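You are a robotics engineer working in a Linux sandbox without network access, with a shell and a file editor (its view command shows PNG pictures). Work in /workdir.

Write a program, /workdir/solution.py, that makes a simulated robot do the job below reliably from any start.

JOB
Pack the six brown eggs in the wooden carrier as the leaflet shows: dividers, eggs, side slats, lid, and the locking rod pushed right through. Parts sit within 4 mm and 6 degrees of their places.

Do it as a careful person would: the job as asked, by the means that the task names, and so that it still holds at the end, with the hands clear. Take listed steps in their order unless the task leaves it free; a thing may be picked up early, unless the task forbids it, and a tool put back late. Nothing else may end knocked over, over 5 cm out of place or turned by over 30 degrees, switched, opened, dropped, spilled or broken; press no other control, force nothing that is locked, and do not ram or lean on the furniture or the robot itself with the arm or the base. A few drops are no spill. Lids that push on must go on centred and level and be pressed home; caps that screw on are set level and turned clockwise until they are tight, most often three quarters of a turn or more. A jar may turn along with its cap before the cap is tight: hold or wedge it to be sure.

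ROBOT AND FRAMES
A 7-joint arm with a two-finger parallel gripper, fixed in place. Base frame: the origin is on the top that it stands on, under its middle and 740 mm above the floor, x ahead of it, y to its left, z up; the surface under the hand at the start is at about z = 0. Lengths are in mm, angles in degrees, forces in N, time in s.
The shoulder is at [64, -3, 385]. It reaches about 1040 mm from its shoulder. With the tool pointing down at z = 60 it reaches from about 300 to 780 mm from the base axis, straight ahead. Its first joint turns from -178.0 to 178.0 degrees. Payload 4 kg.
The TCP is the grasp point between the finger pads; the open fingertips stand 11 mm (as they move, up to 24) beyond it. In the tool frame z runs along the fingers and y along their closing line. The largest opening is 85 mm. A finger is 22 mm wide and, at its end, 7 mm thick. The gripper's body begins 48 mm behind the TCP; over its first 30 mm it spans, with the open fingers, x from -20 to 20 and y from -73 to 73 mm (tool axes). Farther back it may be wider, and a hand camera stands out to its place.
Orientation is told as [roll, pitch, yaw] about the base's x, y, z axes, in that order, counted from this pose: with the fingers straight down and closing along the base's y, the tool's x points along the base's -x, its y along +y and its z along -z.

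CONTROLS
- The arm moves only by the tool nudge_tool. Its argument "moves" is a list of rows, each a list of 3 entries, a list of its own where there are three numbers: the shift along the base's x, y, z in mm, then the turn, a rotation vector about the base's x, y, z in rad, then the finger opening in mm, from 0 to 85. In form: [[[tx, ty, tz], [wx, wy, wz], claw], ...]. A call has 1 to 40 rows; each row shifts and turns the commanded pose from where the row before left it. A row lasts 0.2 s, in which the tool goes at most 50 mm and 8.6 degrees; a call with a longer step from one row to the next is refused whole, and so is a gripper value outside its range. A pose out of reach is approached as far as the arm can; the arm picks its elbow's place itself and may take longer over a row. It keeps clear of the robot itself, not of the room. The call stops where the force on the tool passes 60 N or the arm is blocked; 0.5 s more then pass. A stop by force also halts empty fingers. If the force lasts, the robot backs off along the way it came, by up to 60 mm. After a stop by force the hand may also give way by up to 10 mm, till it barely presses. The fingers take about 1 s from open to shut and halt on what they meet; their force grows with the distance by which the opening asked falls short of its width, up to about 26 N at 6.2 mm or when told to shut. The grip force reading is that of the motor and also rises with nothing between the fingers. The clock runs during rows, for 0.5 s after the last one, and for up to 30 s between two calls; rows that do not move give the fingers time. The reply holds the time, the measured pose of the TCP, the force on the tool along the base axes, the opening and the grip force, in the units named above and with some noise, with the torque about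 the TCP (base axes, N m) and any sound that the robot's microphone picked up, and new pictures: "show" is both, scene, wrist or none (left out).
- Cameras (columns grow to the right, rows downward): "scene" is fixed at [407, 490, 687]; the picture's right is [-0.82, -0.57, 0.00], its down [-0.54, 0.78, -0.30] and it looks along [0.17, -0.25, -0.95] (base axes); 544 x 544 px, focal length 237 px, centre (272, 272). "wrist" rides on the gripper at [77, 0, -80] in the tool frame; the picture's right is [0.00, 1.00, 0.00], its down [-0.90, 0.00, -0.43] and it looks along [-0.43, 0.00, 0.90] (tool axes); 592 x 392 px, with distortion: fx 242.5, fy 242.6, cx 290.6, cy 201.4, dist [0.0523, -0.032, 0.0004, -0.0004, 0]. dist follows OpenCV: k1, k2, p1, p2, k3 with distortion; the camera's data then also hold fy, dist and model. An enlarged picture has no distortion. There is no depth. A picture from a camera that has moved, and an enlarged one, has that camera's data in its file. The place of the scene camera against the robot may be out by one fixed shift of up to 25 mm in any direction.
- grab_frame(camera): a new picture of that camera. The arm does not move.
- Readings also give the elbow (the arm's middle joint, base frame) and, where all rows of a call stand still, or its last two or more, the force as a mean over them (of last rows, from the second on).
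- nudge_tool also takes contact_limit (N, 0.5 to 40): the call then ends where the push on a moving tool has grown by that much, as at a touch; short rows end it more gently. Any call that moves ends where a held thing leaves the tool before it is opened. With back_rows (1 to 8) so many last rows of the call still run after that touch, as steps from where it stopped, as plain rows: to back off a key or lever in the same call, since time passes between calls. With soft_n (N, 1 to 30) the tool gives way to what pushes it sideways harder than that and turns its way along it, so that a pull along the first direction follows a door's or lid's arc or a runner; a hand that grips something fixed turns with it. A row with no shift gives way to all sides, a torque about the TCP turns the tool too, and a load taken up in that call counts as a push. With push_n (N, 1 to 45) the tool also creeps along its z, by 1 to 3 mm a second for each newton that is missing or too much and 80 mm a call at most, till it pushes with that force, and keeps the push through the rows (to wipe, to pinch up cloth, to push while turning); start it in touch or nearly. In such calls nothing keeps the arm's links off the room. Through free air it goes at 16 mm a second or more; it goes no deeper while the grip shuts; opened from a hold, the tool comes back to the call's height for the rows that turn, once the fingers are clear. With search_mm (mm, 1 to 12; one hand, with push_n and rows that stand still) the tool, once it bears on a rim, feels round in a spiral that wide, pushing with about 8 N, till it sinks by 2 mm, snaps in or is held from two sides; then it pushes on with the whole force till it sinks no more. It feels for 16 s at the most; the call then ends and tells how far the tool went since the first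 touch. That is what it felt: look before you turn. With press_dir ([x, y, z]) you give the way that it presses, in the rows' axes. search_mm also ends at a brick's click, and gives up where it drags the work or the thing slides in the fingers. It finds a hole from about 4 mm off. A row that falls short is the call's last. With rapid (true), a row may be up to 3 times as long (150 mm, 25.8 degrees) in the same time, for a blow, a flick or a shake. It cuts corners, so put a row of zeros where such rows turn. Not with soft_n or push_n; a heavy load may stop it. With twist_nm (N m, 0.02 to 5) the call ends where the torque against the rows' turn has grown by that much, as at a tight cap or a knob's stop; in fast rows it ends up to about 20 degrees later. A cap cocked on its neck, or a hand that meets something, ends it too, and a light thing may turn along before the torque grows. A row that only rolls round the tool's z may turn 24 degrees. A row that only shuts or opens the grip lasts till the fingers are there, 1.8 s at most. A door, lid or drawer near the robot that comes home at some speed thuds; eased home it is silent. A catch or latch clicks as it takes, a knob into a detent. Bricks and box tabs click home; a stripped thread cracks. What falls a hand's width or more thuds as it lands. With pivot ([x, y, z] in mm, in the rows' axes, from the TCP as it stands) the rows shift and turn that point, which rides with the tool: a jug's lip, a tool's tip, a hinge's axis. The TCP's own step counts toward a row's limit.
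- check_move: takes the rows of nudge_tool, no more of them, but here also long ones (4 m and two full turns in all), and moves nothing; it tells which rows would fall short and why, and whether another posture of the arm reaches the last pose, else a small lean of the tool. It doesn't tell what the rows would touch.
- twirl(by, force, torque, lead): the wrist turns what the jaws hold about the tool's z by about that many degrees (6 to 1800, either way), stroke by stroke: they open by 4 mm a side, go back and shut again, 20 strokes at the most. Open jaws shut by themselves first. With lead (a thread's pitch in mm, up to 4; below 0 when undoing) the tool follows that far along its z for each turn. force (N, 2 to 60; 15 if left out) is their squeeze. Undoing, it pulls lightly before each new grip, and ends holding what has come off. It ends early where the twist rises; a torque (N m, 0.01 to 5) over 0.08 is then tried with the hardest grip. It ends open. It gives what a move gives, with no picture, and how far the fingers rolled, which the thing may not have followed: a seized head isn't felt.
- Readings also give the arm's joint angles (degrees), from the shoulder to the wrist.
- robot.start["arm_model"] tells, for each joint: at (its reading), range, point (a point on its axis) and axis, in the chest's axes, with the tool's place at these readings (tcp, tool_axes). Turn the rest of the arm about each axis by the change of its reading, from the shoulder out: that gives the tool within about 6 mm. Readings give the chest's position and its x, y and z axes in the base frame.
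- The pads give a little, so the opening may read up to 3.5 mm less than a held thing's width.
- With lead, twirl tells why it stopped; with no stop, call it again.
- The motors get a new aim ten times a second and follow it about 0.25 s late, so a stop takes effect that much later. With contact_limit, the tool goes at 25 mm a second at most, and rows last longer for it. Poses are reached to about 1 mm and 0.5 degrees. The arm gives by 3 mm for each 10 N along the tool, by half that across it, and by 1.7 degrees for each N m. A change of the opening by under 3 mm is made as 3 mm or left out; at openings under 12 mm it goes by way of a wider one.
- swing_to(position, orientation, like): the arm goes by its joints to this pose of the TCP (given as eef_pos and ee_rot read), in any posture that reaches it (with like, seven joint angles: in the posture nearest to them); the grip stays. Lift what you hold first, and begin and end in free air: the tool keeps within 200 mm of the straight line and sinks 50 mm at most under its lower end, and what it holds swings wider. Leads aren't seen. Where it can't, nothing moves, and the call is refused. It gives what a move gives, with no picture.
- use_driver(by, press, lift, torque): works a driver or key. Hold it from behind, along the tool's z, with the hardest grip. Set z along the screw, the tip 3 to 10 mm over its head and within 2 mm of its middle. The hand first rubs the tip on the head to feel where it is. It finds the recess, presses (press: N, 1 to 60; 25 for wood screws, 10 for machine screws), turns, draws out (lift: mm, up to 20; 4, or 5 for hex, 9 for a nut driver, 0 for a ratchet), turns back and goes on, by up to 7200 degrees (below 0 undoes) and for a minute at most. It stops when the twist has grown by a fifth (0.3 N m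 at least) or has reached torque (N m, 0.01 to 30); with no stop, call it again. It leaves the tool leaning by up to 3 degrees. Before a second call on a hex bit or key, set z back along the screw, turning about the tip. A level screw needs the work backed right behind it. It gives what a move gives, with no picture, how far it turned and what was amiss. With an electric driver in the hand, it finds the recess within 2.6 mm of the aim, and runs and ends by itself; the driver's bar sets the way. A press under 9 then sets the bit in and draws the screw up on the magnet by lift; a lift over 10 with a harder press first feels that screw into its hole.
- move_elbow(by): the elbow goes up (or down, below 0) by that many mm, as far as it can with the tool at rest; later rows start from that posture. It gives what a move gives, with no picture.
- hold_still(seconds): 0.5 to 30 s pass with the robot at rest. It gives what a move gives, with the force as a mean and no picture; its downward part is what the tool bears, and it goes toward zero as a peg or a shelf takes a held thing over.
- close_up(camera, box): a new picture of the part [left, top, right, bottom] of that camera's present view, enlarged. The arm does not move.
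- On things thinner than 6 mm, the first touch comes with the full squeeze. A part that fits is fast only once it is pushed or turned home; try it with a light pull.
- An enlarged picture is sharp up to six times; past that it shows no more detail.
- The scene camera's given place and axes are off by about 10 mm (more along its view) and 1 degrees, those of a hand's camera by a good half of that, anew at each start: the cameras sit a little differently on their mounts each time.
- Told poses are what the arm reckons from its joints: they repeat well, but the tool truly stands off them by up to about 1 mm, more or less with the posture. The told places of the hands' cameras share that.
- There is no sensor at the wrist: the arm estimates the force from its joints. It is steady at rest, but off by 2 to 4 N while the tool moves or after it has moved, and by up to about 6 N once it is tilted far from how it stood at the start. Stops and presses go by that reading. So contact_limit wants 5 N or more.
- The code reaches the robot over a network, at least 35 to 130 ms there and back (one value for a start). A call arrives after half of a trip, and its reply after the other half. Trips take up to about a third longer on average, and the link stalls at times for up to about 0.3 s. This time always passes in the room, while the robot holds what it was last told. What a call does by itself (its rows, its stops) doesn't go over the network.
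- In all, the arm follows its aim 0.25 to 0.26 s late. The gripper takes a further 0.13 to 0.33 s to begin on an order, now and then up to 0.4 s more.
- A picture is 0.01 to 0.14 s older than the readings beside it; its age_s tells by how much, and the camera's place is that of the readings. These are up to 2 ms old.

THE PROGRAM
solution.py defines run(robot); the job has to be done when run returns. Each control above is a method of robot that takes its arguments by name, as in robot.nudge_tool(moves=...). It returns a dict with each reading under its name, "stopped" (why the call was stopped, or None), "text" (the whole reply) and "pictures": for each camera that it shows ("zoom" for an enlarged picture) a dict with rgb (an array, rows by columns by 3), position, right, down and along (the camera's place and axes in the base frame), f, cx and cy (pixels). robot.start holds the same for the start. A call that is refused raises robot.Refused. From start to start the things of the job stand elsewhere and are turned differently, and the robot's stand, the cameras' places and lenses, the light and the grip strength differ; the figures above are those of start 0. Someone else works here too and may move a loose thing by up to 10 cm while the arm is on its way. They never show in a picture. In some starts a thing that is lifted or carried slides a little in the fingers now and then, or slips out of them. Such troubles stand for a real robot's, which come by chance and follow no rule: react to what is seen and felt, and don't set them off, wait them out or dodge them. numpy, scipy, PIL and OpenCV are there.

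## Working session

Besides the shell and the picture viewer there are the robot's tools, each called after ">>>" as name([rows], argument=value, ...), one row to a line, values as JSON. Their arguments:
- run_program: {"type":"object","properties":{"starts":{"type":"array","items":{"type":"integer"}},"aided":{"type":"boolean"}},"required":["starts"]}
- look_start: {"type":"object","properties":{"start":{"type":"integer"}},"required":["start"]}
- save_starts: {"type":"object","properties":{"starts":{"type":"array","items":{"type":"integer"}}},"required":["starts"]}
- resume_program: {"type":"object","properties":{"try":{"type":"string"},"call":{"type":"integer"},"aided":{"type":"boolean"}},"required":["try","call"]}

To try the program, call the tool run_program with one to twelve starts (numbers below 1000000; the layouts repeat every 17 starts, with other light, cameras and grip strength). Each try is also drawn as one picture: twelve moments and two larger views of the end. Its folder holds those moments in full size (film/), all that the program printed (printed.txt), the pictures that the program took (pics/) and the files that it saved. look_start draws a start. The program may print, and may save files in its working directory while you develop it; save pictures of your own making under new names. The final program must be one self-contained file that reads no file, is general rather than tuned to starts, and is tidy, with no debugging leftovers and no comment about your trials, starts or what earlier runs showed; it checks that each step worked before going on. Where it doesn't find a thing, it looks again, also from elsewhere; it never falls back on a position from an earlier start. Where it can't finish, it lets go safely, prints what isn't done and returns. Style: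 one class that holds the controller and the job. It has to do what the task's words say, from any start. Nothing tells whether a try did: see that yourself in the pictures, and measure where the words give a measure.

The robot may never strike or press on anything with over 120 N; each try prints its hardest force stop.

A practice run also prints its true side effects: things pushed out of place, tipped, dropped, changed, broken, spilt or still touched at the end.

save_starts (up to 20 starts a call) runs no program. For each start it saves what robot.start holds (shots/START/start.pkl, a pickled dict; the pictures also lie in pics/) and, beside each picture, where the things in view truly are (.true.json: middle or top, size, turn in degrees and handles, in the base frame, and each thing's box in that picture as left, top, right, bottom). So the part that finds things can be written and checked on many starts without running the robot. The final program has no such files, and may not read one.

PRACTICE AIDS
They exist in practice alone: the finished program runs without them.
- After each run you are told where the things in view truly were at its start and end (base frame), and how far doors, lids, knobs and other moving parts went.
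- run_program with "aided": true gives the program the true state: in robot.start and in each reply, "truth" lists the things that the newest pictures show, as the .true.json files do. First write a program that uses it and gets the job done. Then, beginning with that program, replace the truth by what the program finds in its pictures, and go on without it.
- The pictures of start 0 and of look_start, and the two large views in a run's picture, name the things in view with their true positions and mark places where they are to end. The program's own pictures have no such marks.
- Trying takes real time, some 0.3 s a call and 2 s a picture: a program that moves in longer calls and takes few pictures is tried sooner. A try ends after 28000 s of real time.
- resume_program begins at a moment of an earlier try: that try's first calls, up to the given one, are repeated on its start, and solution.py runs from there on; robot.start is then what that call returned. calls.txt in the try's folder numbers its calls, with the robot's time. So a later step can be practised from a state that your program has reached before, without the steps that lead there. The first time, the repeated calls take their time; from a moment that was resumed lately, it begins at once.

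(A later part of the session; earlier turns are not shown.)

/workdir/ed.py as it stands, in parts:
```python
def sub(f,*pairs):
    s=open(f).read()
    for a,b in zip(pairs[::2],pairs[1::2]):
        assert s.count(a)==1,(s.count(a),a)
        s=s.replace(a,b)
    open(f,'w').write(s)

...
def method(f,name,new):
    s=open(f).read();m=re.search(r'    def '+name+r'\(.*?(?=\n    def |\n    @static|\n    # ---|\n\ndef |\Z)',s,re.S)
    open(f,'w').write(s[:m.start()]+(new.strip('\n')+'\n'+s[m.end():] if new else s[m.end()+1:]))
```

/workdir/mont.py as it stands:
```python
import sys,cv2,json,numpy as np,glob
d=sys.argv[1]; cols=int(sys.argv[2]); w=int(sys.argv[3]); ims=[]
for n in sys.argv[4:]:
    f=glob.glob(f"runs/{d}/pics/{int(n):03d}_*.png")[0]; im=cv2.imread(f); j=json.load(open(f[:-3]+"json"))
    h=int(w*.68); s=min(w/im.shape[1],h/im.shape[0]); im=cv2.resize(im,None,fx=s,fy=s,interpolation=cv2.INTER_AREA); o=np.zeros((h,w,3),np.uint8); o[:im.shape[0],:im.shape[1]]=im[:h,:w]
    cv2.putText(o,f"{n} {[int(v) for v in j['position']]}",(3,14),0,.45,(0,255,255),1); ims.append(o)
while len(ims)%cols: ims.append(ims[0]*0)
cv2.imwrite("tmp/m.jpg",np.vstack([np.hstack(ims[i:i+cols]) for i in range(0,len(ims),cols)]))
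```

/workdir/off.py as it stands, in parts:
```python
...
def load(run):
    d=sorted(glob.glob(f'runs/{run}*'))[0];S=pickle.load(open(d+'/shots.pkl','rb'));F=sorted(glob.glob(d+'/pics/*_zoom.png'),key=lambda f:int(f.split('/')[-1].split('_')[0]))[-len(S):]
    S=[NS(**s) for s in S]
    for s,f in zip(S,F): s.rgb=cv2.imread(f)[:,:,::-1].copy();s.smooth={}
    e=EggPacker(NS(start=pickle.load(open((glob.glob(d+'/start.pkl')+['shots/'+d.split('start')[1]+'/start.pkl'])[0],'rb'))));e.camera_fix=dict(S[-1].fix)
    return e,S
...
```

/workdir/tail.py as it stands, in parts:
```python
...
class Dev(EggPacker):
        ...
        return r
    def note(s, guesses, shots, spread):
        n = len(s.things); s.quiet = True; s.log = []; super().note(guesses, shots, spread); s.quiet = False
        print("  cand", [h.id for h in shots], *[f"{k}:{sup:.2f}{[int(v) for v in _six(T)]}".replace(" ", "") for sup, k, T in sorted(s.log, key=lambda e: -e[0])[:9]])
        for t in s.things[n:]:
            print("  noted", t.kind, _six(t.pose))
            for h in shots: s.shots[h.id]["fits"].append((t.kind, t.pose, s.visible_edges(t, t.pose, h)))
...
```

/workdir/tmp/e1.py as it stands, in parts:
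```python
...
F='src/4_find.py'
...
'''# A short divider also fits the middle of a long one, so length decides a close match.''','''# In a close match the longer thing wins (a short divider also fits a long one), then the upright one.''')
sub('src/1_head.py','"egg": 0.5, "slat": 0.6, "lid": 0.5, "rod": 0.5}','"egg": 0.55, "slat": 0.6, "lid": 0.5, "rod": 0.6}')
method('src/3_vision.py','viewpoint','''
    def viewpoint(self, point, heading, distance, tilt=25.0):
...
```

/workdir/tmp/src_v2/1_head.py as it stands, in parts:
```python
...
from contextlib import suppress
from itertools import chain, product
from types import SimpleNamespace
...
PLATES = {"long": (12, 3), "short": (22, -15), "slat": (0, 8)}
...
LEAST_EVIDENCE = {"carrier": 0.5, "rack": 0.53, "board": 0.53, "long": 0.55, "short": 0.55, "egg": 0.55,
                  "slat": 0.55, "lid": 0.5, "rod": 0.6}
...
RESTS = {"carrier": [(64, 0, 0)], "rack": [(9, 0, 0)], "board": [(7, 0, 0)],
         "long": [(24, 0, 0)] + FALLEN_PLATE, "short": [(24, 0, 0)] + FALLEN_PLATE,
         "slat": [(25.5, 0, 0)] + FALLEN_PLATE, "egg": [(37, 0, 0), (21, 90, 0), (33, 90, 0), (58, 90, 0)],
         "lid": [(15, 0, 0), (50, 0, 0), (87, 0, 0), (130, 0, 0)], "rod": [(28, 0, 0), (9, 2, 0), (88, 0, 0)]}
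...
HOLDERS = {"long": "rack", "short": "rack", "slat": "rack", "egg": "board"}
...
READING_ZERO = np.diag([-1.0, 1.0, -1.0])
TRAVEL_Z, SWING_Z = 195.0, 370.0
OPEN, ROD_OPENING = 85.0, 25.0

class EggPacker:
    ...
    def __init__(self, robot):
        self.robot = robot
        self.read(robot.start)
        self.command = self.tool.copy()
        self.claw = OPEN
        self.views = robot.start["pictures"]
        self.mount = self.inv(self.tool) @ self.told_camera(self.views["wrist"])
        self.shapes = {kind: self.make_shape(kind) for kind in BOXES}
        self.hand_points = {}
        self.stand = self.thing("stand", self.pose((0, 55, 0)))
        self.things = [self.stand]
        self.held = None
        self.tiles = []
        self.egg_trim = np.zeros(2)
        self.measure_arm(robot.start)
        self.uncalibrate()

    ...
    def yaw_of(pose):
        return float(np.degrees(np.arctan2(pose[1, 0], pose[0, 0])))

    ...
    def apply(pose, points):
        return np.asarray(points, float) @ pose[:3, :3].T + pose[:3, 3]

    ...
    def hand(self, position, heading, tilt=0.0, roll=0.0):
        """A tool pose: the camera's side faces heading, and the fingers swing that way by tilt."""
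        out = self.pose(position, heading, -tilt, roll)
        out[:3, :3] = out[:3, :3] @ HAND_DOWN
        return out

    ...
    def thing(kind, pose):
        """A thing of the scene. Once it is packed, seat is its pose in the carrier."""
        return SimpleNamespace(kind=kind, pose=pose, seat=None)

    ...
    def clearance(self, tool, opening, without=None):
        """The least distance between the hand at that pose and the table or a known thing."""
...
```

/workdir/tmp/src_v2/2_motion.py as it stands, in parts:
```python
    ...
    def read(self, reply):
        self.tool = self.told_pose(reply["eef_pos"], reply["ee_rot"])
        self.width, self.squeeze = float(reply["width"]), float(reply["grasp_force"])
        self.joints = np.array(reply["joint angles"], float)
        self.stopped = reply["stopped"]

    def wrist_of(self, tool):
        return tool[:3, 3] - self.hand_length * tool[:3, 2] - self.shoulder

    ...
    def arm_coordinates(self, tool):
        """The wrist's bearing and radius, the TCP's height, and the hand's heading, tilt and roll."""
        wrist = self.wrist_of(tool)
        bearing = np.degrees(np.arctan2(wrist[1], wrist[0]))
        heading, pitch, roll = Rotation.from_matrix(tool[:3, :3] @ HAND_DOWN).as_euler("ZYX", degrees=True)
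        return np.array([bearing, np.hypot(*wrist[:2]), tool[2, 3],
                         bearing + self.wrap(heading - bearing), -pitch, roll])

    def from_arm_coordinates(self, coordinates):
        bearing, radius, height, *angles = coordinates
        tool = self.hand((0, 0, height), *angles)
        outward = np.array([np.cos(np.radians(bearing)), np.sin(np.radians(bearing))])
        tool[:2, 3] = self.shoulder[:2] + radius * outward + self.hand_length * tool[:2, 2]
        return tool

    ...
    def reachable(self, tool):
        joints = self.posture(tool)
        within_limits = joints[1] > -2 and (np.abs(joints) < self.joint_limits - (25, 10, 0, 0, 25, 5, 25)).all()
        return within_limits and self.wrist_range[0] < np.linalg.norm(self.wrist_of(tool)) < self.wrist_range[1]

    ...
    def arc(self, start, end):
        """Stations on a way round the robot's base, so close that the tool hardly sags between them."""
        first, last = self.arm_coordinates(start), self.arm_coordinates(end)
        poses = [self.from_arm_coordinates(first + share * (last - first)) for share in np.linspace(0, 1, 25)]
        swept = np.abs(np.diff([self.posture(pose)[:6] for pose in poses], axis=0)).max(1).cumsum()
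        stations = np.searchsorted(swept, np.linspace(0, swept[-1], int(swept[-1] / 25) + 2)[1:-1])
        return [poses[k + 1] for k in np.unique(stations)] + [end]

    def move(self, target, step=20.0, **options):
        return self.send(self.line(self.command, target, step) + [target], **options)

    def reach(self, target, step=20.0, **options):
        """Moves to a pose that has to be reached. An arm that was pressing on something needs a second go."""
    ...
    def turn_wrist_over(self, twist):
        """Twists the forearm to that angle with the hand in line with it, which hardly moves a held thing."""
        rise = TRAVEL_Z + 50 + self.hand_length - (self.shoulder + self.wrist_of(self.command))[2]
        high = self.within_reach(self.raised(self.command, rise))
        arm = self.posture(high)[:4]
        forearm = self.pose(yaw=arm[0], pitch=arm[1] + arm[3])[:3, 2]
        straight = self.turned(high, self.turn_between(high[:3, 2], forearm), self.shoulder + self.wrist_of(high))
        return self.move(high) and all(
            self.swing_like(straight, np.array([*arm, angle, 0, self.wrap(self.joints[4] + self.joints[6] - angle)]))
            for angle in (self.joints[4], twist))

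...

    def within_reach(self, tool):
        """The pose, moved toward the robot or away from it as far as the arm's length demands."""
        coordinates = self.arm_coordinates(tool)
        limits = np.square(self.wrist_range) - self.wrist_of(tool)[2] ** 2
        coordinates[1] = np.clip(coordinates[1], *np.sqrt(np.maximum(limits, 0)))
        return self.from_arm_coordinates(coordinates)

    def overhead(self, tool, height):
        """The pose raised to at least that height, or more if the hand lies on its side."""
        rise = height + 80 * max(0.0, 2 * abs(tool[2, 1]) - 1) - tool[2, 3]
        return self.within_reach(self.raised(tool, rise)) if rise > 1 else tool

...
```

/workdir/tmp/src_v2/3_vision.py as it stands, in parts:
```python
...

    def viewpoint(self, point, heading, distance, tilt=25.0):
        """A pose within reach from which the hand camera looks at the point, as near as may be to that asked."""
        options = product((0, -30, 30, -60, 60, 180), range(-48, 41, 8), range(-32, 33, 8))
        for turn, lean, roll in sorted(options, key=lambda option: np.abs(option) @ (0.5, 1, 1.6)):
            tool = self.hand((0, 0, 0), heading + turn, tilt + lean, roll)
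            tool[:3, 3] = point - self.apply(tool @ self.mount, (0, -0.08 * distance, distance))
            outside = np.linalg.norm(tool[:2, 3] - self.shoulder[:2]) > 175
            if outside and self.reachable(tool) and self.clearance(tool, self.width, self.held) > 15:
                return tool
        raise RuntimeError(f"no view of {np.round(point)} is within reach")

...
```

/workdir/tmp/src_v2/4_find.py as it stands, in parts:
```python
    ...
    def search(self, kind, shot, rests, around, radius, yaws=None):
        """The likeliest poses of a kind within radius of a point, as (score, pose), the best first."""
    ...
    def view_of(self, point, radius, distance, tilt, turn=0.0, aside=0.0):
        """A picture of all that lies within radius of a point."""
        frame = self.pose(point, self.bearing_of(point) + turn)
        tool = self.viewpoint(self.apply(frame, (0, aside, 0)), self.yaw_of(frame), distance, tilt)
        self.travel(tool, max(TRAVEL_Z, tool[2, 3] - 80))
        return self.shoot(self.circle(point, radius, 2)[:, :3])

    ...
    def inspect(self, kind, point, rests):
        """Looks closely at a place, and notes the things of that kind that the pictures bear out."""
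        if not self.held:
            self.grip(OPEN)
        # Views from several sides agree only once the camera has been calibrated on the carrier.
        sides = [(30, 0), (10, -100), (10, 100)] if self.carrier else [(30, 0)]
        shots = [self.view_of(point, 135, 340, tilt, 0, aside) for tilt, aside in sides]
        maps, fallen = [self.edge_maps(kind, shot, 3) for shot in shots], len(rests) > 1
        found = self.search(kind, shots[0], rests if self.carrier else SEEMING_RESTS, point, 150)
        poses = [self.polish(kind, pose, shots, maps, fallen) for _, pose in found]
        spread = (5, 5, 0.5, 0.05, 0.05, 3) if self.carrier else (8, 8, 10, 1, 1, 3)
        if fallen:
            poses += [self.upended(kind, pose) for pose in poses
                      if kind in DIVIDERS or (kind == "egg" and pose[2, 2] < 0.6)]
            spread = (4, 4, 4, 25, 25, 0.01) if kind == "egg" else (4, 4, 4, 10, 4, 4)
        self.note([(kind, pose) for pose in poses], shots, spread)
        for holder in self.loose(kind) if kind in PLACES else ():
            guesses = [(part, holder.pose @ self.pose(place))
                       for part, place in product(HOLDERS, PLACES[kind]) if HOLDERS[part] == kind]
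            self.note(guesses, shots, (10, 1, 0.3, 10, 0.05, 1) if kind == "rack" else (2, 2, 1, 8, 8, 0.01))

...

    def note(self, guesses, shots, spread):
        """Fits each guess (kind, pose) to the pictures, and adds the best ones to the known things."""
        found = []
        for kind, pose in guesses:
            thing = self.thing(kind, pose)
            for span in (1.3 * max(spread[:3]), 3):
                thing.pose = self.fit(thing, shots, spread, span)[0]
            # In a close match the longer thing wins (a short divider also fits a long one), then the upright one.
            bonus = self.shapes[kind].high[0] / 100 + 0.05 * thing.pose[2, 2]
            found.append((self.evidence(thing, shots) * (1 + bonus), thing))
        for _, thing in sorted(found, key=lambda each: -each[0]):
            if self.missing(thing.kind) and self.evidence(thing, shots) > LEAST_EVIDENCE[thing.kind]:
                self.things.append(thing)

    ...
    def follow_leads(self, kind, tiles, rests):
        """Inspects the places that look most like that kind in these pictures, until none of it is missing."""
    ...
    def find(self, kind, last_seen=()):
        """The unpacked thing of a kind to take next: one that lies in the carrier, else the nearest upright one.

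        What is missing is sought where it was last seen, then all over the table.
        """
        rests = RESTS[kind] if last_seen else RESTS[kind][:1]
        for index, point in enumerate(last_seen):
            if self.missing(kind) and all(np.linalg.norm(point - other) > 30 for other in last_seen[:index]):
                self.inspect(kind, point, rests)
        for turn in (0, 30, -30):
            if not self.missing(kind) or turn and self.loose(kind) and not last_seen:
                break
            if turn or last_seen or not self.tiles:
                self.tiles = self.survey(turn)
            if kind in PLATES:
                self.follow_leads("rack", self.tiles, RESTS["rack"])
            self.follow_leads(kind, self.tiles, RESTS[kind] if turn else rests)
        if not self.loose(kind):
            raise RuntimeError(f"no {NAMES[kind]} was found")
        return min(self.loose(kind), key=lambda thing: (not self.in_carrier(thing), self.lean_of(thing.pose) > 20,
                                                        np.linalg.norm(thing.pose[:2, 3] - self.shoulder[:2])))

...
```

```bash
cd /workdir; cat > tmp/evd.py <<'E'
import pickle,glob,sys,numpy as np
from collections import defaultdict
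T=defaultdict(list);F=defaultdict(list);P=[]
for d in sorted(glob.glob("runs/0*_start*")):
    if int(d[5:8])<int(sys.argv[1]): continue
    try: C=pickle.load(open(d+"/cands.pkl","rb")); S=pickle.load(open(d+"/shots.pkl","rb"))
    except Exception: continue
    if not any(s["truth"] for s in S): continue
    b=[t for s in S for t in s["truth"] if t["name"]=="egg board"]
    best={}
    for c in C:
        if len(c["shots"])<3: continue
        k=c["kind"]; up=c["pose"][2,2]>.95
        if c["d"]<3.5:
            key=(k,up,c["shots"][0],tuple((c["pose"][:2,3]/25).round()))
            best[key]=max(best.get(key,0),c["v"])
        elif c["d"]>8:
            F[k,up].append((round(c["v"],2),d[5:]))
            if k=="egg" and b and up:
                y=np.radians(b[-1]["yaw"]); R=np.array([[np.cos(y),np.sin(y)],[-np.sin(y),np.cos(y)]]); l=R@(c["pose"][:2,3]-b[-1]["centre"][:2])
                if min(np.hypot(l[0]-x,l[1]-yy) for x in(-75,0,75) for yy in(-37.5,37.5))<6: P.append((round(c["v"],2),d[5:]))
    for key,v in best.items():
        if v>0: T[key[:2]].append((round(v,2),d[5:]))
for k in sorted(T):
    t=sorted(T[k]); f=sorted(set(F[k]),reverse=True)
    print(k[0],"up" if k[1] else "fallen",len(t),"true low",[f"{a}@{b[9:]}" for a,b in t[:7]],"med",t[len(t)//2][0],"| false high",[float(a) for a,b in f[:5]])
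print("empty cups",len(P),sorted(set(P),reverse=True)[:8])
E
python3 tmp/evd.py 17
```

```text
board up 69 true low ['0.6899999976158142@17', '0.7900000214576721@17', '0.800000011920929@17', '0.8600000143051147@47', '0.8600000143051147@43', '0.8700000047683716@40', '0.8799999952316284@52'] med 0.95 | false high [0.9300000071525574, 0.8899999856948853, 0.6600000262260437, 0.6499999761581421, 0.6499999761581421]
carrier up 13 true low ['0.09000000357627869@44', '0.09000000357627869@44', '0.10000000149011612@44', '0.10000000149011612@44', '0.10000000149011612@44', '0.10999999940395355@44', '0.10999999940395355@44'] med 0.11 | false high [0.2800000011920929, 0.23999999463558197, 0.20999999344348907, 0.20000000298023224, 0.1899999976158142]
egg fallen 59 true low ['0.5899999737739563@42', '0.6299999952316284@43', '0.6299999952316284@43', '0.6499999761581421@42', '0.6499999761581421@17', '0.6800000071525574@42', '0.6899999976158142@42'] med 0.9 | false high [0.6200000047683716, 0.5199999809265137, 0.49000000953674316, 0.46000000834465027, 0.41999998688697815]
egg up 337 true low ['0.47999998927116394@52', '0.5@52', '0.5099999904632568@114', '0.5299999713897705@114', '0.5400000214576721@52', '0.5400000214576721@114', '0.5600000023841858@114'] med 0.78 | false high [0.6499999761581421, 0.4399999976158142, 0.4000000059604645, 0.4000000059604645, 0.3799999952316284]
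lid up 41 true low ['0.5899999737739563@10', '0.6600000262260437@42', '0.6700000166893005@10', '0.6700000166893005@40', '0.6800000071525574@41', '0.6899999976158142@20', '0.7099999785423279@43'] med 0.78 | false high [0.46000000834465027, 0.46000000834465027, 0.44999998807907104, 0.38999998569488525, 0.38999998569488525]
long fallen 29 true low ['0.6399999856948853@45', '0.6399999856948853@54', '0.6899999976158142@50', '0.6899999976158142@2', '0.7099999785423279@6', '0.7099999785423279@45', '0.7099999785423279@45'] med 0.79 | false high [0.5799999833106995, 0.46000000834465027, 0.44999998807907104, 0.4399999976158142, 0.4300000071525574]
long up 53 true low ['0.75@51', '0.75@40', '0.7699999809265137@6', '0.7799999713897705@17', '0.800000011920929@54', '0.8100000023841858@53', '0.8199999928474426@40'] med 0.84 | false high [0.800000011920929, 0.7799999713897705, 0.7699999809265137, 0.7599999904632568, 0.7400000095367432]
rack up 163 true low ['0.5600000023841858@45', '0.5799999833106995@45', '0.5799999833106995@45', '0.5899999737739563@45', '0.5899999737739563@45', '0.5899999737739563@45', '0.5899999737739563@45'] med 0.72 | false high [0.8600000143051147, 0.7900000214576721, 0.7699999809265137, 0.7699999809265137, 0.75]
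rod fallen 20 true low ['0.7699999809265137@49', '0.8399999737739563@55', '0.8500000238418579@55', '0.8600000143051147@49', '0.8799999952316284@49', '0.8799999952316284@54', '0.8799999952316284@55'] med 0.9 | false high [0.9100000262260437, 0.9100000262260437, 0.6299999952316284, 0.6100000143051147, 0.6000000238418579]
rod up 50 true low ['0.75@47', '0.75@42', '0.7599999904632568@42', '0.7699999809265137@14', '0.7799999713897705@49', '0.7900000214576721@55', '0.7900000214576721@2'] med 0.86 | false high [0.9100000262260437, 0.6299999952316284, 0.6200000047683716, 0.5600000023841858, 0.5400000214576721]
short fallen 22 true low ['0.6100000143051147@45', '0.6200000047683716@45', '0.6299999952316284@14', '0.6499999761581421@47', '0.6499999761581421@50', '0.6700000166893005@0', '0.6800000071525574@45'] med 0.72 | false high [0.8700000047683716, 0.8600000143051147, 0.8399999737739563, 0.8100000023841858, 0.800000011920929]
short up 188 true low ['0.5600000023841858@17', '0.5699999928474426@17', '0.5699999928474426@17', '0.5699999928474426@17', '0.5699999928474426@17', '0.5699999928474426@17', '0.5799999833106995@17'] med 0.72 | false high [0.7099999785423279, 0.699999988079071, 0.699999988079071, 0.6899999976158142, 0.6899999976158142]
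slat fallen 77 true low ['0.6700000166893005@7', '0.7599999904632568@2', '0.7799999713897705@20', '0.7799999713897705@45', '0.7900000214576721@7', '0.800000011920929@45', '0.8100000023841858@0'] med 0.96 | false high [0.9800000190734863, 0.9599999785423279, 0.949999988079071, 0.949999988079071, 0.9300000071525574]
slat up 268 true low ['0.009999999776482582@52', '0.009999999776482582@52', '0.009999999776482582@52', '0.009999999776482582@52', '0.009999999776482582@52', '0.009999999776482582@52', '0.009999999776482582@52'] med 0.98 | false high [0.46000000834465027, 0.44999998807907104, 0.4399999976158142, 0.4300000071525574, 0.4099999964237213]
empty cups 354 [(np.float32(0.44), '018_start42'), (np.float32(0.22), '018_start43'), (np.float32(0.18), '018_start43'), (np.float32(0.17), '018_start43'), (np.float32(0.16), '026_start10'), (np.float32(0.16), '018_start43'), (np.float32(0.15), '018_start43'), (np.float32(0.14), '018_start43')]
```

```bash
cd /workdir && cat > tmp/evr.py <<'E'
import pickle,glob,sys,numpy as np
from collections import defaultdict
E=defaultdict(list); FAR=defaultdict(list)
NM={"long":"long divider","short":"short divider","slat":"side slat"}
for d in sorted(glob.glob("runs/0*_start*")):
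    if int(d[5:8])<int(sys.argv[1]): continue
    try: C=pickle.load(open(d+"/cands.pkl","rb")); S=pickle.load(open(d+"/shots.pkl","rb"))
    except Exception: continue
    if not any(s["truth"] for s in S): continue
    for c in C:
        if len(c["shots"])<3: continue
        k=c["kind"]; tr=[t for i in c["shots"] for t in S[i]["truth"]]
        near=min([np.linalg.norm(c["pose"][:2,3]-t["centre"][:2]) for t in tr if "leaflet" not in t["name"]]+[999])
        if near>130: FAR[k].append(round(float(c["v"]),2))
        b=[t for t in tr if t["name"]=="slotted board"]
        if k in NM and b and c["pose"][2,2]>.95:
            y=np.radians(b[-1]["yaw"]); R=np.array([[np.cos(y),np.sin(y)],[-np.sin(y),np.cos(y)]]); l=R@(c["pose"][:2,3]-b[-1]["centre"][:2])
            if abs(l[0])<30 and min(abs(l[1]-yy) for yy in range(-80,81,40))<4 and abs(c["pose"][2,3]-10)<3:
                there=[t["name"] for t in tr if t["name"] in NM.values() and abs((R@(np.array(t["centre"][:2])-b[-1]["centre"][:2]))[1]-l[1])<15 and np.linalg.norm(c["pose"][:2,3]-t["centre"][:2])<90]
                known=any(kk in NM and np.linalg.norm(T[:2,3]-c["pose"][:2,3])<35 for kk,T in c["things"])
                if not known: E[k,there[0] if there else "empty"].append(round(float(c["v"]),2))
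for k in sorted(E): v=sorted(E[k]); print(k,len(v),v[:3],v[len(v)//2],v[-6:])
for k in FAR: v=sorted(FAR[k]); print("far",k,len(v),v[-6:])
E
python3 tmp/evr.py 19; grep -n "travel(" src/*.py | grep -v "travel(self.[a-z_]*(.*))$" | cut -c1-150
```

```text
('long', 'empty') 308 [0.0, 0.06, 0.06] 0.11 [0.24, 0.25, 0.25, 0.25, 0.25, 0.27]
('long', 'long divider') 142 [0.0, 0.2, 0.2] 0.83 [0.87, 0.87, 0.87, 0.87, 0.88, 0.88]
('long', 'short divider') 184 [0.0, 0.0, 0.0] 0.3 [0.36, 0.37, 0.37, 0.37, 0.37, 0.39]
('long', 'side slat') 229 [0.0, 0.0, 0.0] 0.0 [0.77, 0.77, 0.77, 0.78, 0.78, 0.8]
('short', 'empty') 354 [0.0, 0.0, 0.09] 0.17 [0.35, 0.36, 0.36, 0.4, 0.5, 0.58]
('short', 'long divider') 74 [0.16, 0.22, 0.24] 0.65 [0.69, 0.69, 0.69, 0.7, 0.7, 0.71]
('short', 'short divider') 366 [0.21, 0.21, 0.24] 0.72 [0.83, 0.83, 0.83, 0.83, 0.85, 0.85]
('short', 'side slat') 238 [0.0, 0.0, 0.0] 0.0 [0.62, 0.62, 0.63, 0.63, 0.64, 0.64]
('slat', 'empty') 540 [0.0, 0.0, 0.0] 0.0 [0.06, 0.06, 0.07, 0.07, 0.1, 0.1]
('slat', 'long divider') 76 [0.0, 0.0, 0.0] 0.0 [0.01, 0.01, 0.01, 0.28, 0.28, 0.32]
('slat', 'short divider') 199 [0.0, 0.0, 0.0] 0.0 [0.08, 0.08, 0.1, 0.1, 0.11, 0.15]
('slat', 'side slat') 501 [0.02, 0.02, 0.02] 0.98 [1.0, 1.0, 1.0, 1.0, 1.0, 1.0]
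far lid 123 [0.08, 0.08, 0.09, 0.09, 0.1, 0.12]
far rod 168 [0.55, 0.56, 0.56, 0.62, 0.63, 0.63]
far board 26 [0.02, 0.02, 0.05, 0.05, 0.05, 0.06]
far rack 11 [0.11, 0.19, 0.27, 0.31, 0.31, 0.32]
far slat 15 [0.0, 0.0, 0.0, 0.0, 0.11, 0.13]
far carrier 218 [0.2, 0.2, 0.2, 0.2, 0.21, 0.21]
far short 2 [0.0, 0.0]
far egg 1 [0.0]
src/2_motion.py:154:    def travel(self, target, height=TRAVEL_Z):
src/4_find.py:107:        self.travel(tool, max(TRAVEL_Z, tool[2, 3] - 80))
src/5_job.py:175:                self.travel(shown)
src/5_job.py:179:                    self.travel(high)
```

```bash
cd /workdir && python3 - <<'E'
import pickle,glob,numpy as np
for d in sorted(glob.glob("runs/0*_start*")):
    if int(d[5:8])<19: continue
    try: C=pickle.load(open(d+"/cands.pkl","rb")); S=pickle.load(open(d+"/shots.pkl","rb"))
    except Exception: continue
    if not any(s["truth"] for s in S): continue
    for c in C:
        if c["kind"]=="rod" and c["d"]>8 and c["v"]>.5: print(d,c["shots"],round(float(c["v"]),2),c["pose"][:3,3].round(),round(c["d"]))
E
python3 - <<'E'
import sys; sys.path.insert(0,"/workdir")
from ed import *
import inspect,ed; print(inspect.getsource(ed))
E
```

```text
runs/019_start13 [80, 81, 82] 0.52 [  73. -123.   28.] 204
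runs/020_start45 [225, 226, 227] 0.91 [278. -66.   9.] 94
runs/020_start45 [225, 226, 227] 0.91 [278. -66.   9.] 94
runs/020_start46 [59, 60, 61] 0.52 [262. -46.  28.] 8
runs/020_start49 [29, 30, 31] 0.63 [  47. -267.   28.] 205
runs/020_start49 [407, 408, 409] 0.56 [  72. -262.   30.] 204
runs/020_start49 [407, 408, 409] 0.63 [  63. -255.   42.] 205
runs/020_start49 [407, 408, 409] 0.6 [ 205. -142.   87.] 64
runs/020_start49 [407, 408, 409] 0.6 [ 210. -113.   60.] 28
runs/020_start49 [438, 439, 440] 0.62 [  78. -243.   41.] 205
runs/020_start49 [438, 439, 440] 0.55 [  90. -253.   54.] 206
runs/020_start49 [466, 467, 468] 0.52 [237. -96.  53.] 30
runs/021_start50 [178, 179, 180] 0.56 [261. -64.  27.] 21
runs/021_start50 [193, 194, 195] 0.53 [ 106. -209.   11.] 204
runs/021_start51 [29, 30, 31] 0.56 [153. -85.  28.] 205
runs/021_start51 [186, 187, 188] 0.56 [341.  15.  43.] 35
runs/021_start53 [29, 30, 31] 0.52 [  72. -154.   27.] 205
runs/021_start53 [153, 154, 155] 0.91 [216.  14.  34.] 17
runs/021_start53 [153, 154, 155] 0.91 [216.  14.  34.] 17
runs/021_start53 [153, 154, 155] 0.91 [216.  14.  34.] 17
runs/021_start53 [153, 154, 155] 0.55 [213.  20.  56.] 35
runs/021_start53 [153, 154, 155] 0.91 [216.  14.  34.] 17
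runs/021_start55 [29, 30, 31] 0.52 [  52. -195.   27.] 204
runs/021_start55 [135, 136, 137] 0.54 [268. -90.  75.] 71
runs/021_start55 [150, 151, 152] 0.55 [248. -70.  66.] 59
runs/021_start55 [150, 151, 152] 0.55 [248. -70.  66.] 59
runs/022_start44 [45, 46, 47] 0.51 [ 107. -220.   55.] 202
runs/022_start44 [45, 46, 47] 0.55 [213. -52.  38.] 10
runs/022_start44 [45, 46, 47] 0.61 [228. -74.  65.] 39
runs/022_start55 [32, 33, 34] 0.52 [180. -39.  27.] 26
runs/022_start55 [45, 46, 47] 0.54 [  86. -174.   38.] 206
runs/022_start55 [45, 46, 47] 0.52 [  90. -179.   54.] 206
runs/022_start55 [61, 62, 63] 0.56 [239. -40.  54.] 19
runs/024_start0 [39, 40, 41] 0.52 [153. -84.  28.] 203
runs/024_start5 [52, 53, 54] 0.51 [  39. -191.   28.] 205
runs/024_start7 [29, 30, 31] 0.52 [172. -99.  28.] 11
runs/024_start9 [29, 30, 31] 0.51 [  82. -255.   27.] 204
runs/025_start17 [39, 40, 41] 0.51 [144. -75.  28.] 204
runs/025_start42 [101, 102, 103] 0.5 [  79. -114.   28.] 203
runs/026_start17 [62, 63, 64] 0.53 [158. -89.  28.] 204
runs/026_start43 [107, 108, 109] 0.53 [  82. -255.   27.] 205
runs/026_start43 [107, 108, 109] 0.51 [ 215. -102.   28.] 14
def sub(f,*pairs):
    s=open(f).read()
    for a,b in zip(pairs[::2],pairs[1::2]):
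        assert s.count(a)==1,(s.count(a),a)
        s=s.replace(a,b)
    open(f,'w').write(s)

import re
def method(f,name,new):
    s=open(f).read();m=re.search(r'    def '+name+r'\(.*?(?=\n    def |\n    @static|\n    # ---|\n\ndef |\Z)',s,re.S)
    open(f,'w').write(s[:m.start()]+(new.strip('\n')+'\n'+s[m.end():] if new else s[m.end()+1:]))
```

```bash
cd /workdir && python3 - <<'E'
from ed import *
sub("src/1_head.py",'TRAVEL_Z, SWING_Z = 195.0, 370.0\n','# Heights of the TCP that clear the carrier, and the leaflet on its stand.\nTRAVEL_Z, SEARCH_Z, SWING_Z = 195.0, 315.0, 370.0\n',
 "from itertools import chain, product","from itertools import chain, pairwise, product")
method("src/2_motion.py","within_reach",'''
    def within_reach(self, tool):
        """The pose, moved toward the robot as the arm's length demands, or away so that it does not lean back."""
        coordinates, rise, (upper, fore) = self.arm_coordinates(tool), self.wrist_of(tool)[2], self.links
        nearest, farthest = np.square(self.wrist_range) - rise ** 2
        limits = max(nearest, fore ** 2 - (rise - upper) ** 2), farthest
        coordinates[1] = np.clip(coordinates[1], *np.sqrt(np.maximum(limits, 0)))
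        return self.from_arm_coordinates(coordinates)
''')
method("src/2_motion.py","travel",'''
    def travel(self, target):
        """Goes up, across and down to the target; to or from a search, high enough to clear what is not known."""
        start, end = self.overhead(self.command, TRAVEL_Z), self.overhead(target, TRAVEL_Z)
        corners = [start, end]
        if max(start[2, 3], end[2, 3]) > SEARCH_Z - 10:
            corners[1:1] = self.overhead(start, SEARCH_Z - 10), self.overhead(end, SEARCH_Z - 10)
        stations = (pose for here, there in pairwise(corners) if here is not there for pose in self.arc(here, there))
        if not ((start is self.command or self.move(start)) and all(map(self.swing, stations))):
            raise RuntimeError(f"the arm was stopped on its way ({self.stopped})")
        if end is not target:
            self.reach(target)
''')
sub("src/2_motion.py",'''        self.stopped = reply["stopped"]
''','''        self.stopped = reply["stopped"]
        self.blocks += "blocked" in str(self.stopped)
''')
sub("src/1_head.py",'''        self.robot = robot
''','''        self.robot = robot
        self.blocks = 0
''')
method("src/3_vision.py","viewpoint",'''
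    def viewpoint(self, point, heading, distance, tilt=25.0, lowest=0.0):
        """A pose within reach from which the hand camera looks at the point, as near as may be to that asked."""
        options = product((0, -30, 30, -60, 60, 180), range(-48, 41, 8), range(-32, 33, 8))
        for turn, lean, roll in sorted(options, key=lambda option: np.abs(option) @ (0.5, 1, 1.6)):
            tool = self.hand((0, 0, 0), heading + turn, tilt + lean, roll)
            ray = (tool @ self.mount)[:3, :3] @ (0, -0.08, 1)
            tool[:3, 3] = point - (tool @ self.mount)[:3, 3] - distance * ray
            tool[:3, 3] += max(0.0, lowest - tool[2, 3]) * ray / ray[2]
            outside = np.linalg.norm(tool[:2, 3] - self.shoulder[:2]) > 175
            if outside and self.reachable(tool) and self.clearance(tool, self.width, self.held) > 15:
                return tool
        raise RuntimeError(f"no view of {np.round(point)} is within reach")
''')
sub("src/4_find.py",'''        tool = self.viewpoint(self.apply(frame, (0, aside, 0)), self.yaw_of(frame), distance, tilt)
        self.travel(tool, max(TRAVEL_Z, tool[2, 3] - 80))
''','''        self.travel(self.viewpoint(self.apply(frame, (0, aside, 0)), self.yaw_of(frame), distance, tilt, SEARCH_Z))
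''','(10, -100), (10, 100)]','(10, -110), (10, 110)]',
'''(2, 2, 1, 8, 8, 0.01))''','''(2, 2, 1, 8, 8, 0.01), 0.72)''',
'''    def note(self, guesses, shots, spread):
        """Fits each guess (kind, pose) to the pictures, and adds the best ones to the known things."""''',
'''    def note(self, guesses, shots, spread, doubt=1.0):
        """Fits each guess (kind, pose) to the pictures, and adds the best ones to the known things.

        The evidence that they need is scaled by the doubt, which is less for the places of a holder.
        """''',
"> LEAST_EVIDENCE[thing.kind]:","> doubt * LEAST_EVIDENCE[thing.kind]:",
'''            if kind in PLATES:
                self.follow_leads("rack", self.tiles, RESTS["rack"])
''','''            if kind in HOLDERS:
                self.follow_leads(HOLDERS[kind], self.tiles, RESTS[HOLDERS[kind]])
''')
sub("tail.py","def note(s, guesses, shots, spread):","def note(s, guesses, shots, spread, *a):","super().note(guesses, shots, spread)","super().note(guesses, shots, spread, *a)")
E
cat > var.py <<'E'
KINDS = ("long", "short", "egg", "slat", "lid", "rod")
ORACLE = False
SEED = 0
LOW = False
DROPS = {}
E
sed -n '/def rod_seat/,/# ------.* the job/p' src/5_job.py; grep -h -o "stopped in row[^{]*" runs/02*/printed.txt | sed 's/[0-9.]\+/N/g' | cut -c1-130 | sort | uniq -c; grep -n "SWING_Z" src/*.py
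```

```text
    def rod_seat(self, tip, pitch=0.0, yaw=0.0):
        """The rod's pose in the carrier with its tip at that x, slanted about the first bore."""
        return self.pose((-90, 0, BORE_Z), yaw, pitch) @ self.pose((tip - 25, 0, 0))

    def unrolled(self, pose):
        return self.pose(pose[:3, 3], self.yaw_of(pose), -np.degrees(np.arcsin(pose[2, 0])))

    def rolled(self, pose, grasp, rod, room):
        """The rod's pose, rolled no farther than it takes for the hand to have reach and room; else None."""
        poses = (self.unrolled(pose) @ self.pose(roll=roll)
                 for roll in sorted(range(-40, 41, 4), key=lambda angle: abs(angle - 1) * (1 + (angle < 0))))
        return next((each for each in poses if self.free(each @ grasp, ROD_OPENING, rod, room)), None)

    def rod_grasp(self, rod):
        """A grip for which there is reach and room, as near the rod's middle as may be."""
        deep = product([(10, 8)], (0, -10), (-10, 5, 20, 35))
        shallow = sorted(product([(6, 1), (3, 1)], (0, -10, -20, 15), (-10, 5, 20, 35, 48, 60)), key=lambda o: o[2])
        for (depth, room), tilt, along in chain(deep, shallow):
            grasp = self.backed(self.hand((along, 0, 0), 0, tilt), self.tip_length(12) - depth)
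            pose = self.rolled(rod.pose, grasp, rod, room)
            if pose is not None:
                rod.pose = pose
                return grasp
        raise RuntimeError("it is out of reach")

    def place_rod(self, rod, seat):
        if rod.pose[2, 3] < BORE_Z - 15:
            self.start_rod(rod)
        for _ in range(5):
            tip = self.see_rod(rod)
            if tip > self.apply(seat, (115, 0, 0))[0] - 1.7:
                return
            self.advance_rod(rod, tip)
        raise RuntimeError("it does not go right through")

    def start_rod(self, rod):
        """Takes the rod by its middle, slides it into the first post and leaves it hanging there."""
        grasp = self.rod_grasp(rod)
        self.approach(rod, grasp, ROD_OPENING, (4, 3, 3, 0.01, 1, 1))
        self.take(rod, rod.pose @ grasp, 12)
        self.lift(28)
        # The knob may lie under the plate that the robot stands on.
        overlap = self.corners_of(self.stand)[:, 0].max() + 15 - self.corners_of(rod)[:, 0].min()
        self.move(self.pose((max(overlap, 0), 0, 0)) @ self.command, 10, contact_limit=10)
        before = self.rolled(self.carrier.pose @ self.rod_seat(-105), grasp, rod, 3)
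        if before is None:
            raise RuntimeError("there is no room for it before the carrier")
        roll = self.inv(self.carrier.pose @ self.rod_seat(-105)) @ before
        zoom = [(20, 0, 0), (140, 0, 20), (140, 0, -20)]
        for _ in range(4):
            self.bring(self.rod_seat(-105) @ roll, 0, zoom)
            tip_and_middle = self.apply(rod.in_hand, [(115, 0, 0), (0, 0, 0)])
            self.settle(self.over(self.rod_seat(-99) @ roll), tip_and_middle, (2, 0.5, 0.5))
            if self.move(self.over(self.rod_seat(-83) @ roll), 2, contact_limit=9) and not self.see_held(zoom):
                tip = 4 + rod.in_hand[0, 3]
                if self.move(self.over(self.rod_seat(tip) @ roll), 5, contact_limit=10):
                    self.move(self.over(self.rod_seat(tip, -7) @ roll))
                    return self.let_go(ROD_OPENING)
            self.reach(self.over(self.rod_seat(-108) @ roll), 5)
        raise RuntimeError("it does not go into the first post")

    def see_rod(self, rod):
        """Measures the rod in the carrier from the side. Gives the x of its tip."""
        shots = [self.look_at(rod, self.yaw_of(self.carrier.pose) - 90, 230, 20),
                 self.shoot(self.corners_of(self.carrier)), self.scene_shot(rod)]
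        if not self.see_carrier(shots, 10):
            raise RuntimeError("the carrier is no longer where it was")
        tip = self.apply(self.inv(self.carrier.pose) @ rod.pose, (115, 0, 0))[0]
        fits = []
        for pitch in (-8, 0):
            rod.pose = self.carrier.pose @ self.rod_seat(tip, pitch)
            fits.append(self.fit(rod, shots, (15, 4, 3, 0.01, 3, 4), 16))
        rod.pose, support = max(fits, key=lambda each: each[1])
        if support < 0.45:
            raise RuntimeError("it is not to be seen in the carrier")
        rod.pose = self.unrolled(rod.pose)
        return self.apply(self.inv(self.carrier.pose) @ rod.pose, (115, 0, 0))[0]

    def advance_rod(self, rod, tip):
        """Takes the rod between the posts, where the camera sees its tip, and feeds it through the second post."""
        for along in (37, 45, 53, 62, 72, 82, 92, 99, 106, 20):
            tool = self.backed(rod.pose @ self.hand((along, 0, 0), 0), self.tip_length(12) - 7)
            if tip - 115 + along > -68 and self.clearance(tool, ROD_OPENING, rod) > 0.3:
                break
        else:
            raise RuntimeError("there is no room to take it between the posts")
        self.grip(ROD_OPENING)
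        self.travel(self.backed(tool, 40))
        self.take(rod, tool, 12)
        rod.origin = None
        if tip < 79:
            self.move(self.over(self.rod_seat(tip)), 2, contact_limit=12)
        for _ in range(3 if tip < 88 else 0):
            self.reach(self.over(self.rod_seat(79)), 4, contact_limit=10)
            self.see_held([(along + 20, 0, 0), (135, 0, 20), (135, 0, -20)])
            if np.linalg.norm(self.apply(self.inv(self.carrier.pose) @ rod.pose, (115, 0, 0))[1:] - (0, BORE_Z)) < 1.2:
                break
        self.move(self.over(self.rod_seat(min(110.8, 185 - along))), 2, contact_limit=9)
        self.let_go(ROD_OPENING)

    # ----------------------------------------------------------------- the job
     40 stopped in row N': "the force on the tool changed by as much as was asked; the commanded pose now lies on the row's line, as far a
      1 stopped in row N': 'the arm was blocked (forearm on something outside); the commanded pose is now the measured one'}
      7 stopped in row N': 'the held thing left the tool; the commanded pose is now the measured one'}
      1 stopped in row N: the arm was blocked (forearm on something outside); the commanded pose is now the measured one 
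      1 stopped in row N: the arm was blocked (forearm on something outside); the commanded pose is now the measured one)N
      1 stopped in row N: the arm was blocked (hand on something outside); the commanded pose is now the measured one)N
     40 stopped in row N: the force on the tool changed by as much as was asked; the commanded pose now lies on the row's line, as far alo
      7 stopped in row N: the held thing left the tool; the commanded pose is now the measured one 
      8 stopped in row N: the held thing left the tool; the commanded pose is now the measured one)N
src/1_head.py:72:TRAVEL_Z, SEARCH_Z, SWING_Z = 195.0, 315.0, 370.0
src/5_job.py:715:            self.move(self.overhead(self.command, SWING_Z))
```

```bash
cd /workdir && python3 - <<'E'
import glob,re
for d,lo in (("028_start112",1085),("029_start115",1050)):
    calls=[l.split() for l in open(f"runs/{d}/calls.txt")]
    cl=[c for c in calls if c[3]=="close_up"]; pics=sorted(glob.glob(f"runs/{d}/pics/*_zoom.png"),key=lambda f:int(re.search(r"(\d+)_zoom",f)[1]))
    print(d,len(cl),len(pics)," ".join(f"{int(float(c[1]))}:{re.search(r'(\d+)_zoom',p)[1]}" for c,p in zip(cl,pics) if float(c[1])>lo))
E
```

```text
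028_start112 277 277 1085:706 1091:711 1107:716 1109:718 1123:728 1123:729 1124:730 1128:732 1128:733 1128:734 1134:739 1134:740 1134:741 1138:744 1138:745 1138:746 1144:751 1144:752 1145:753 1148:757 1148:758 1148:759 1155:764 1155:765 1155:766 1158:769 1158:770 1159:771 1164:775 1164:776 1164:777 1191:789 1191:790 1213:796 1219:800 1221:802 1237:809 1239:811 1244:814 1264:819 1266:821 1279:831 1279:832 1279:833 1283:835 1283:836 1283:837 1289:841 1289:842 1289:843 1310:852 1310:853 1310:854 1336:866 1336:867 1336:868 1337:870 1338:871 1338:872 1355:880 1355:881 1356:882
029_start115 323 323 1055:711 1058:715 1063:719 1080:725 1082:727 1094:735 1094:736 1094:737 1095:739 1095:740 1095:741 1099:743 1099:744 1099:745 1107:749 1109:751 1112:754 1126:758 1126:759 1126:760 1130:762 1130:763 1130:764 1138:768 1140:770 1143:773 1157:776 1157:777 1157:778 1161:780 1161:781 1161:782 1169:786 1171:788 1174:791 1188:795 1188:796 1188:797 1192:799 1192:800 1193:801 1201:805 1203:807 1206:810 1220:813 1220:814 1220:815 1224:817 1224:818 1224:819 1232:823 1234:825 1237:828 1270:840 1270:841 1294:846 1299:850 1300:852 1324:861 1329:865 1332:868 1344:872 1347:875 1352:879 1373:885 1375:887 1387:895 1387:896 1387:897 1391:900 1391:901 1391:902 1399:906 1401:908 1404:911 1418:914 1418:915 1418:916 1422:918 1422:919 1422:920 1427:924 1427:925 1427:926 1447:935 1447:936 1447:937 1470:949 1470:950 1470:951 1472:953 1472:954 1472:955 1473:957 1473:958 1473:959 1491:966 1491:967 1491:968
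```

```bash
cd /workdir && python3 mont.py 028_start112 3 440 732 733 734 739 740 741 775 776 777 841 842 843; cp tmp/m.jpg tmp/m1.jpg; python3 mont.py 029_start115 3 440 735 736 737 739 740 741 743 744 745 918 919 920; cp tmp/m.jpg tmp/m2.jpg
```

```text
(no output)
```

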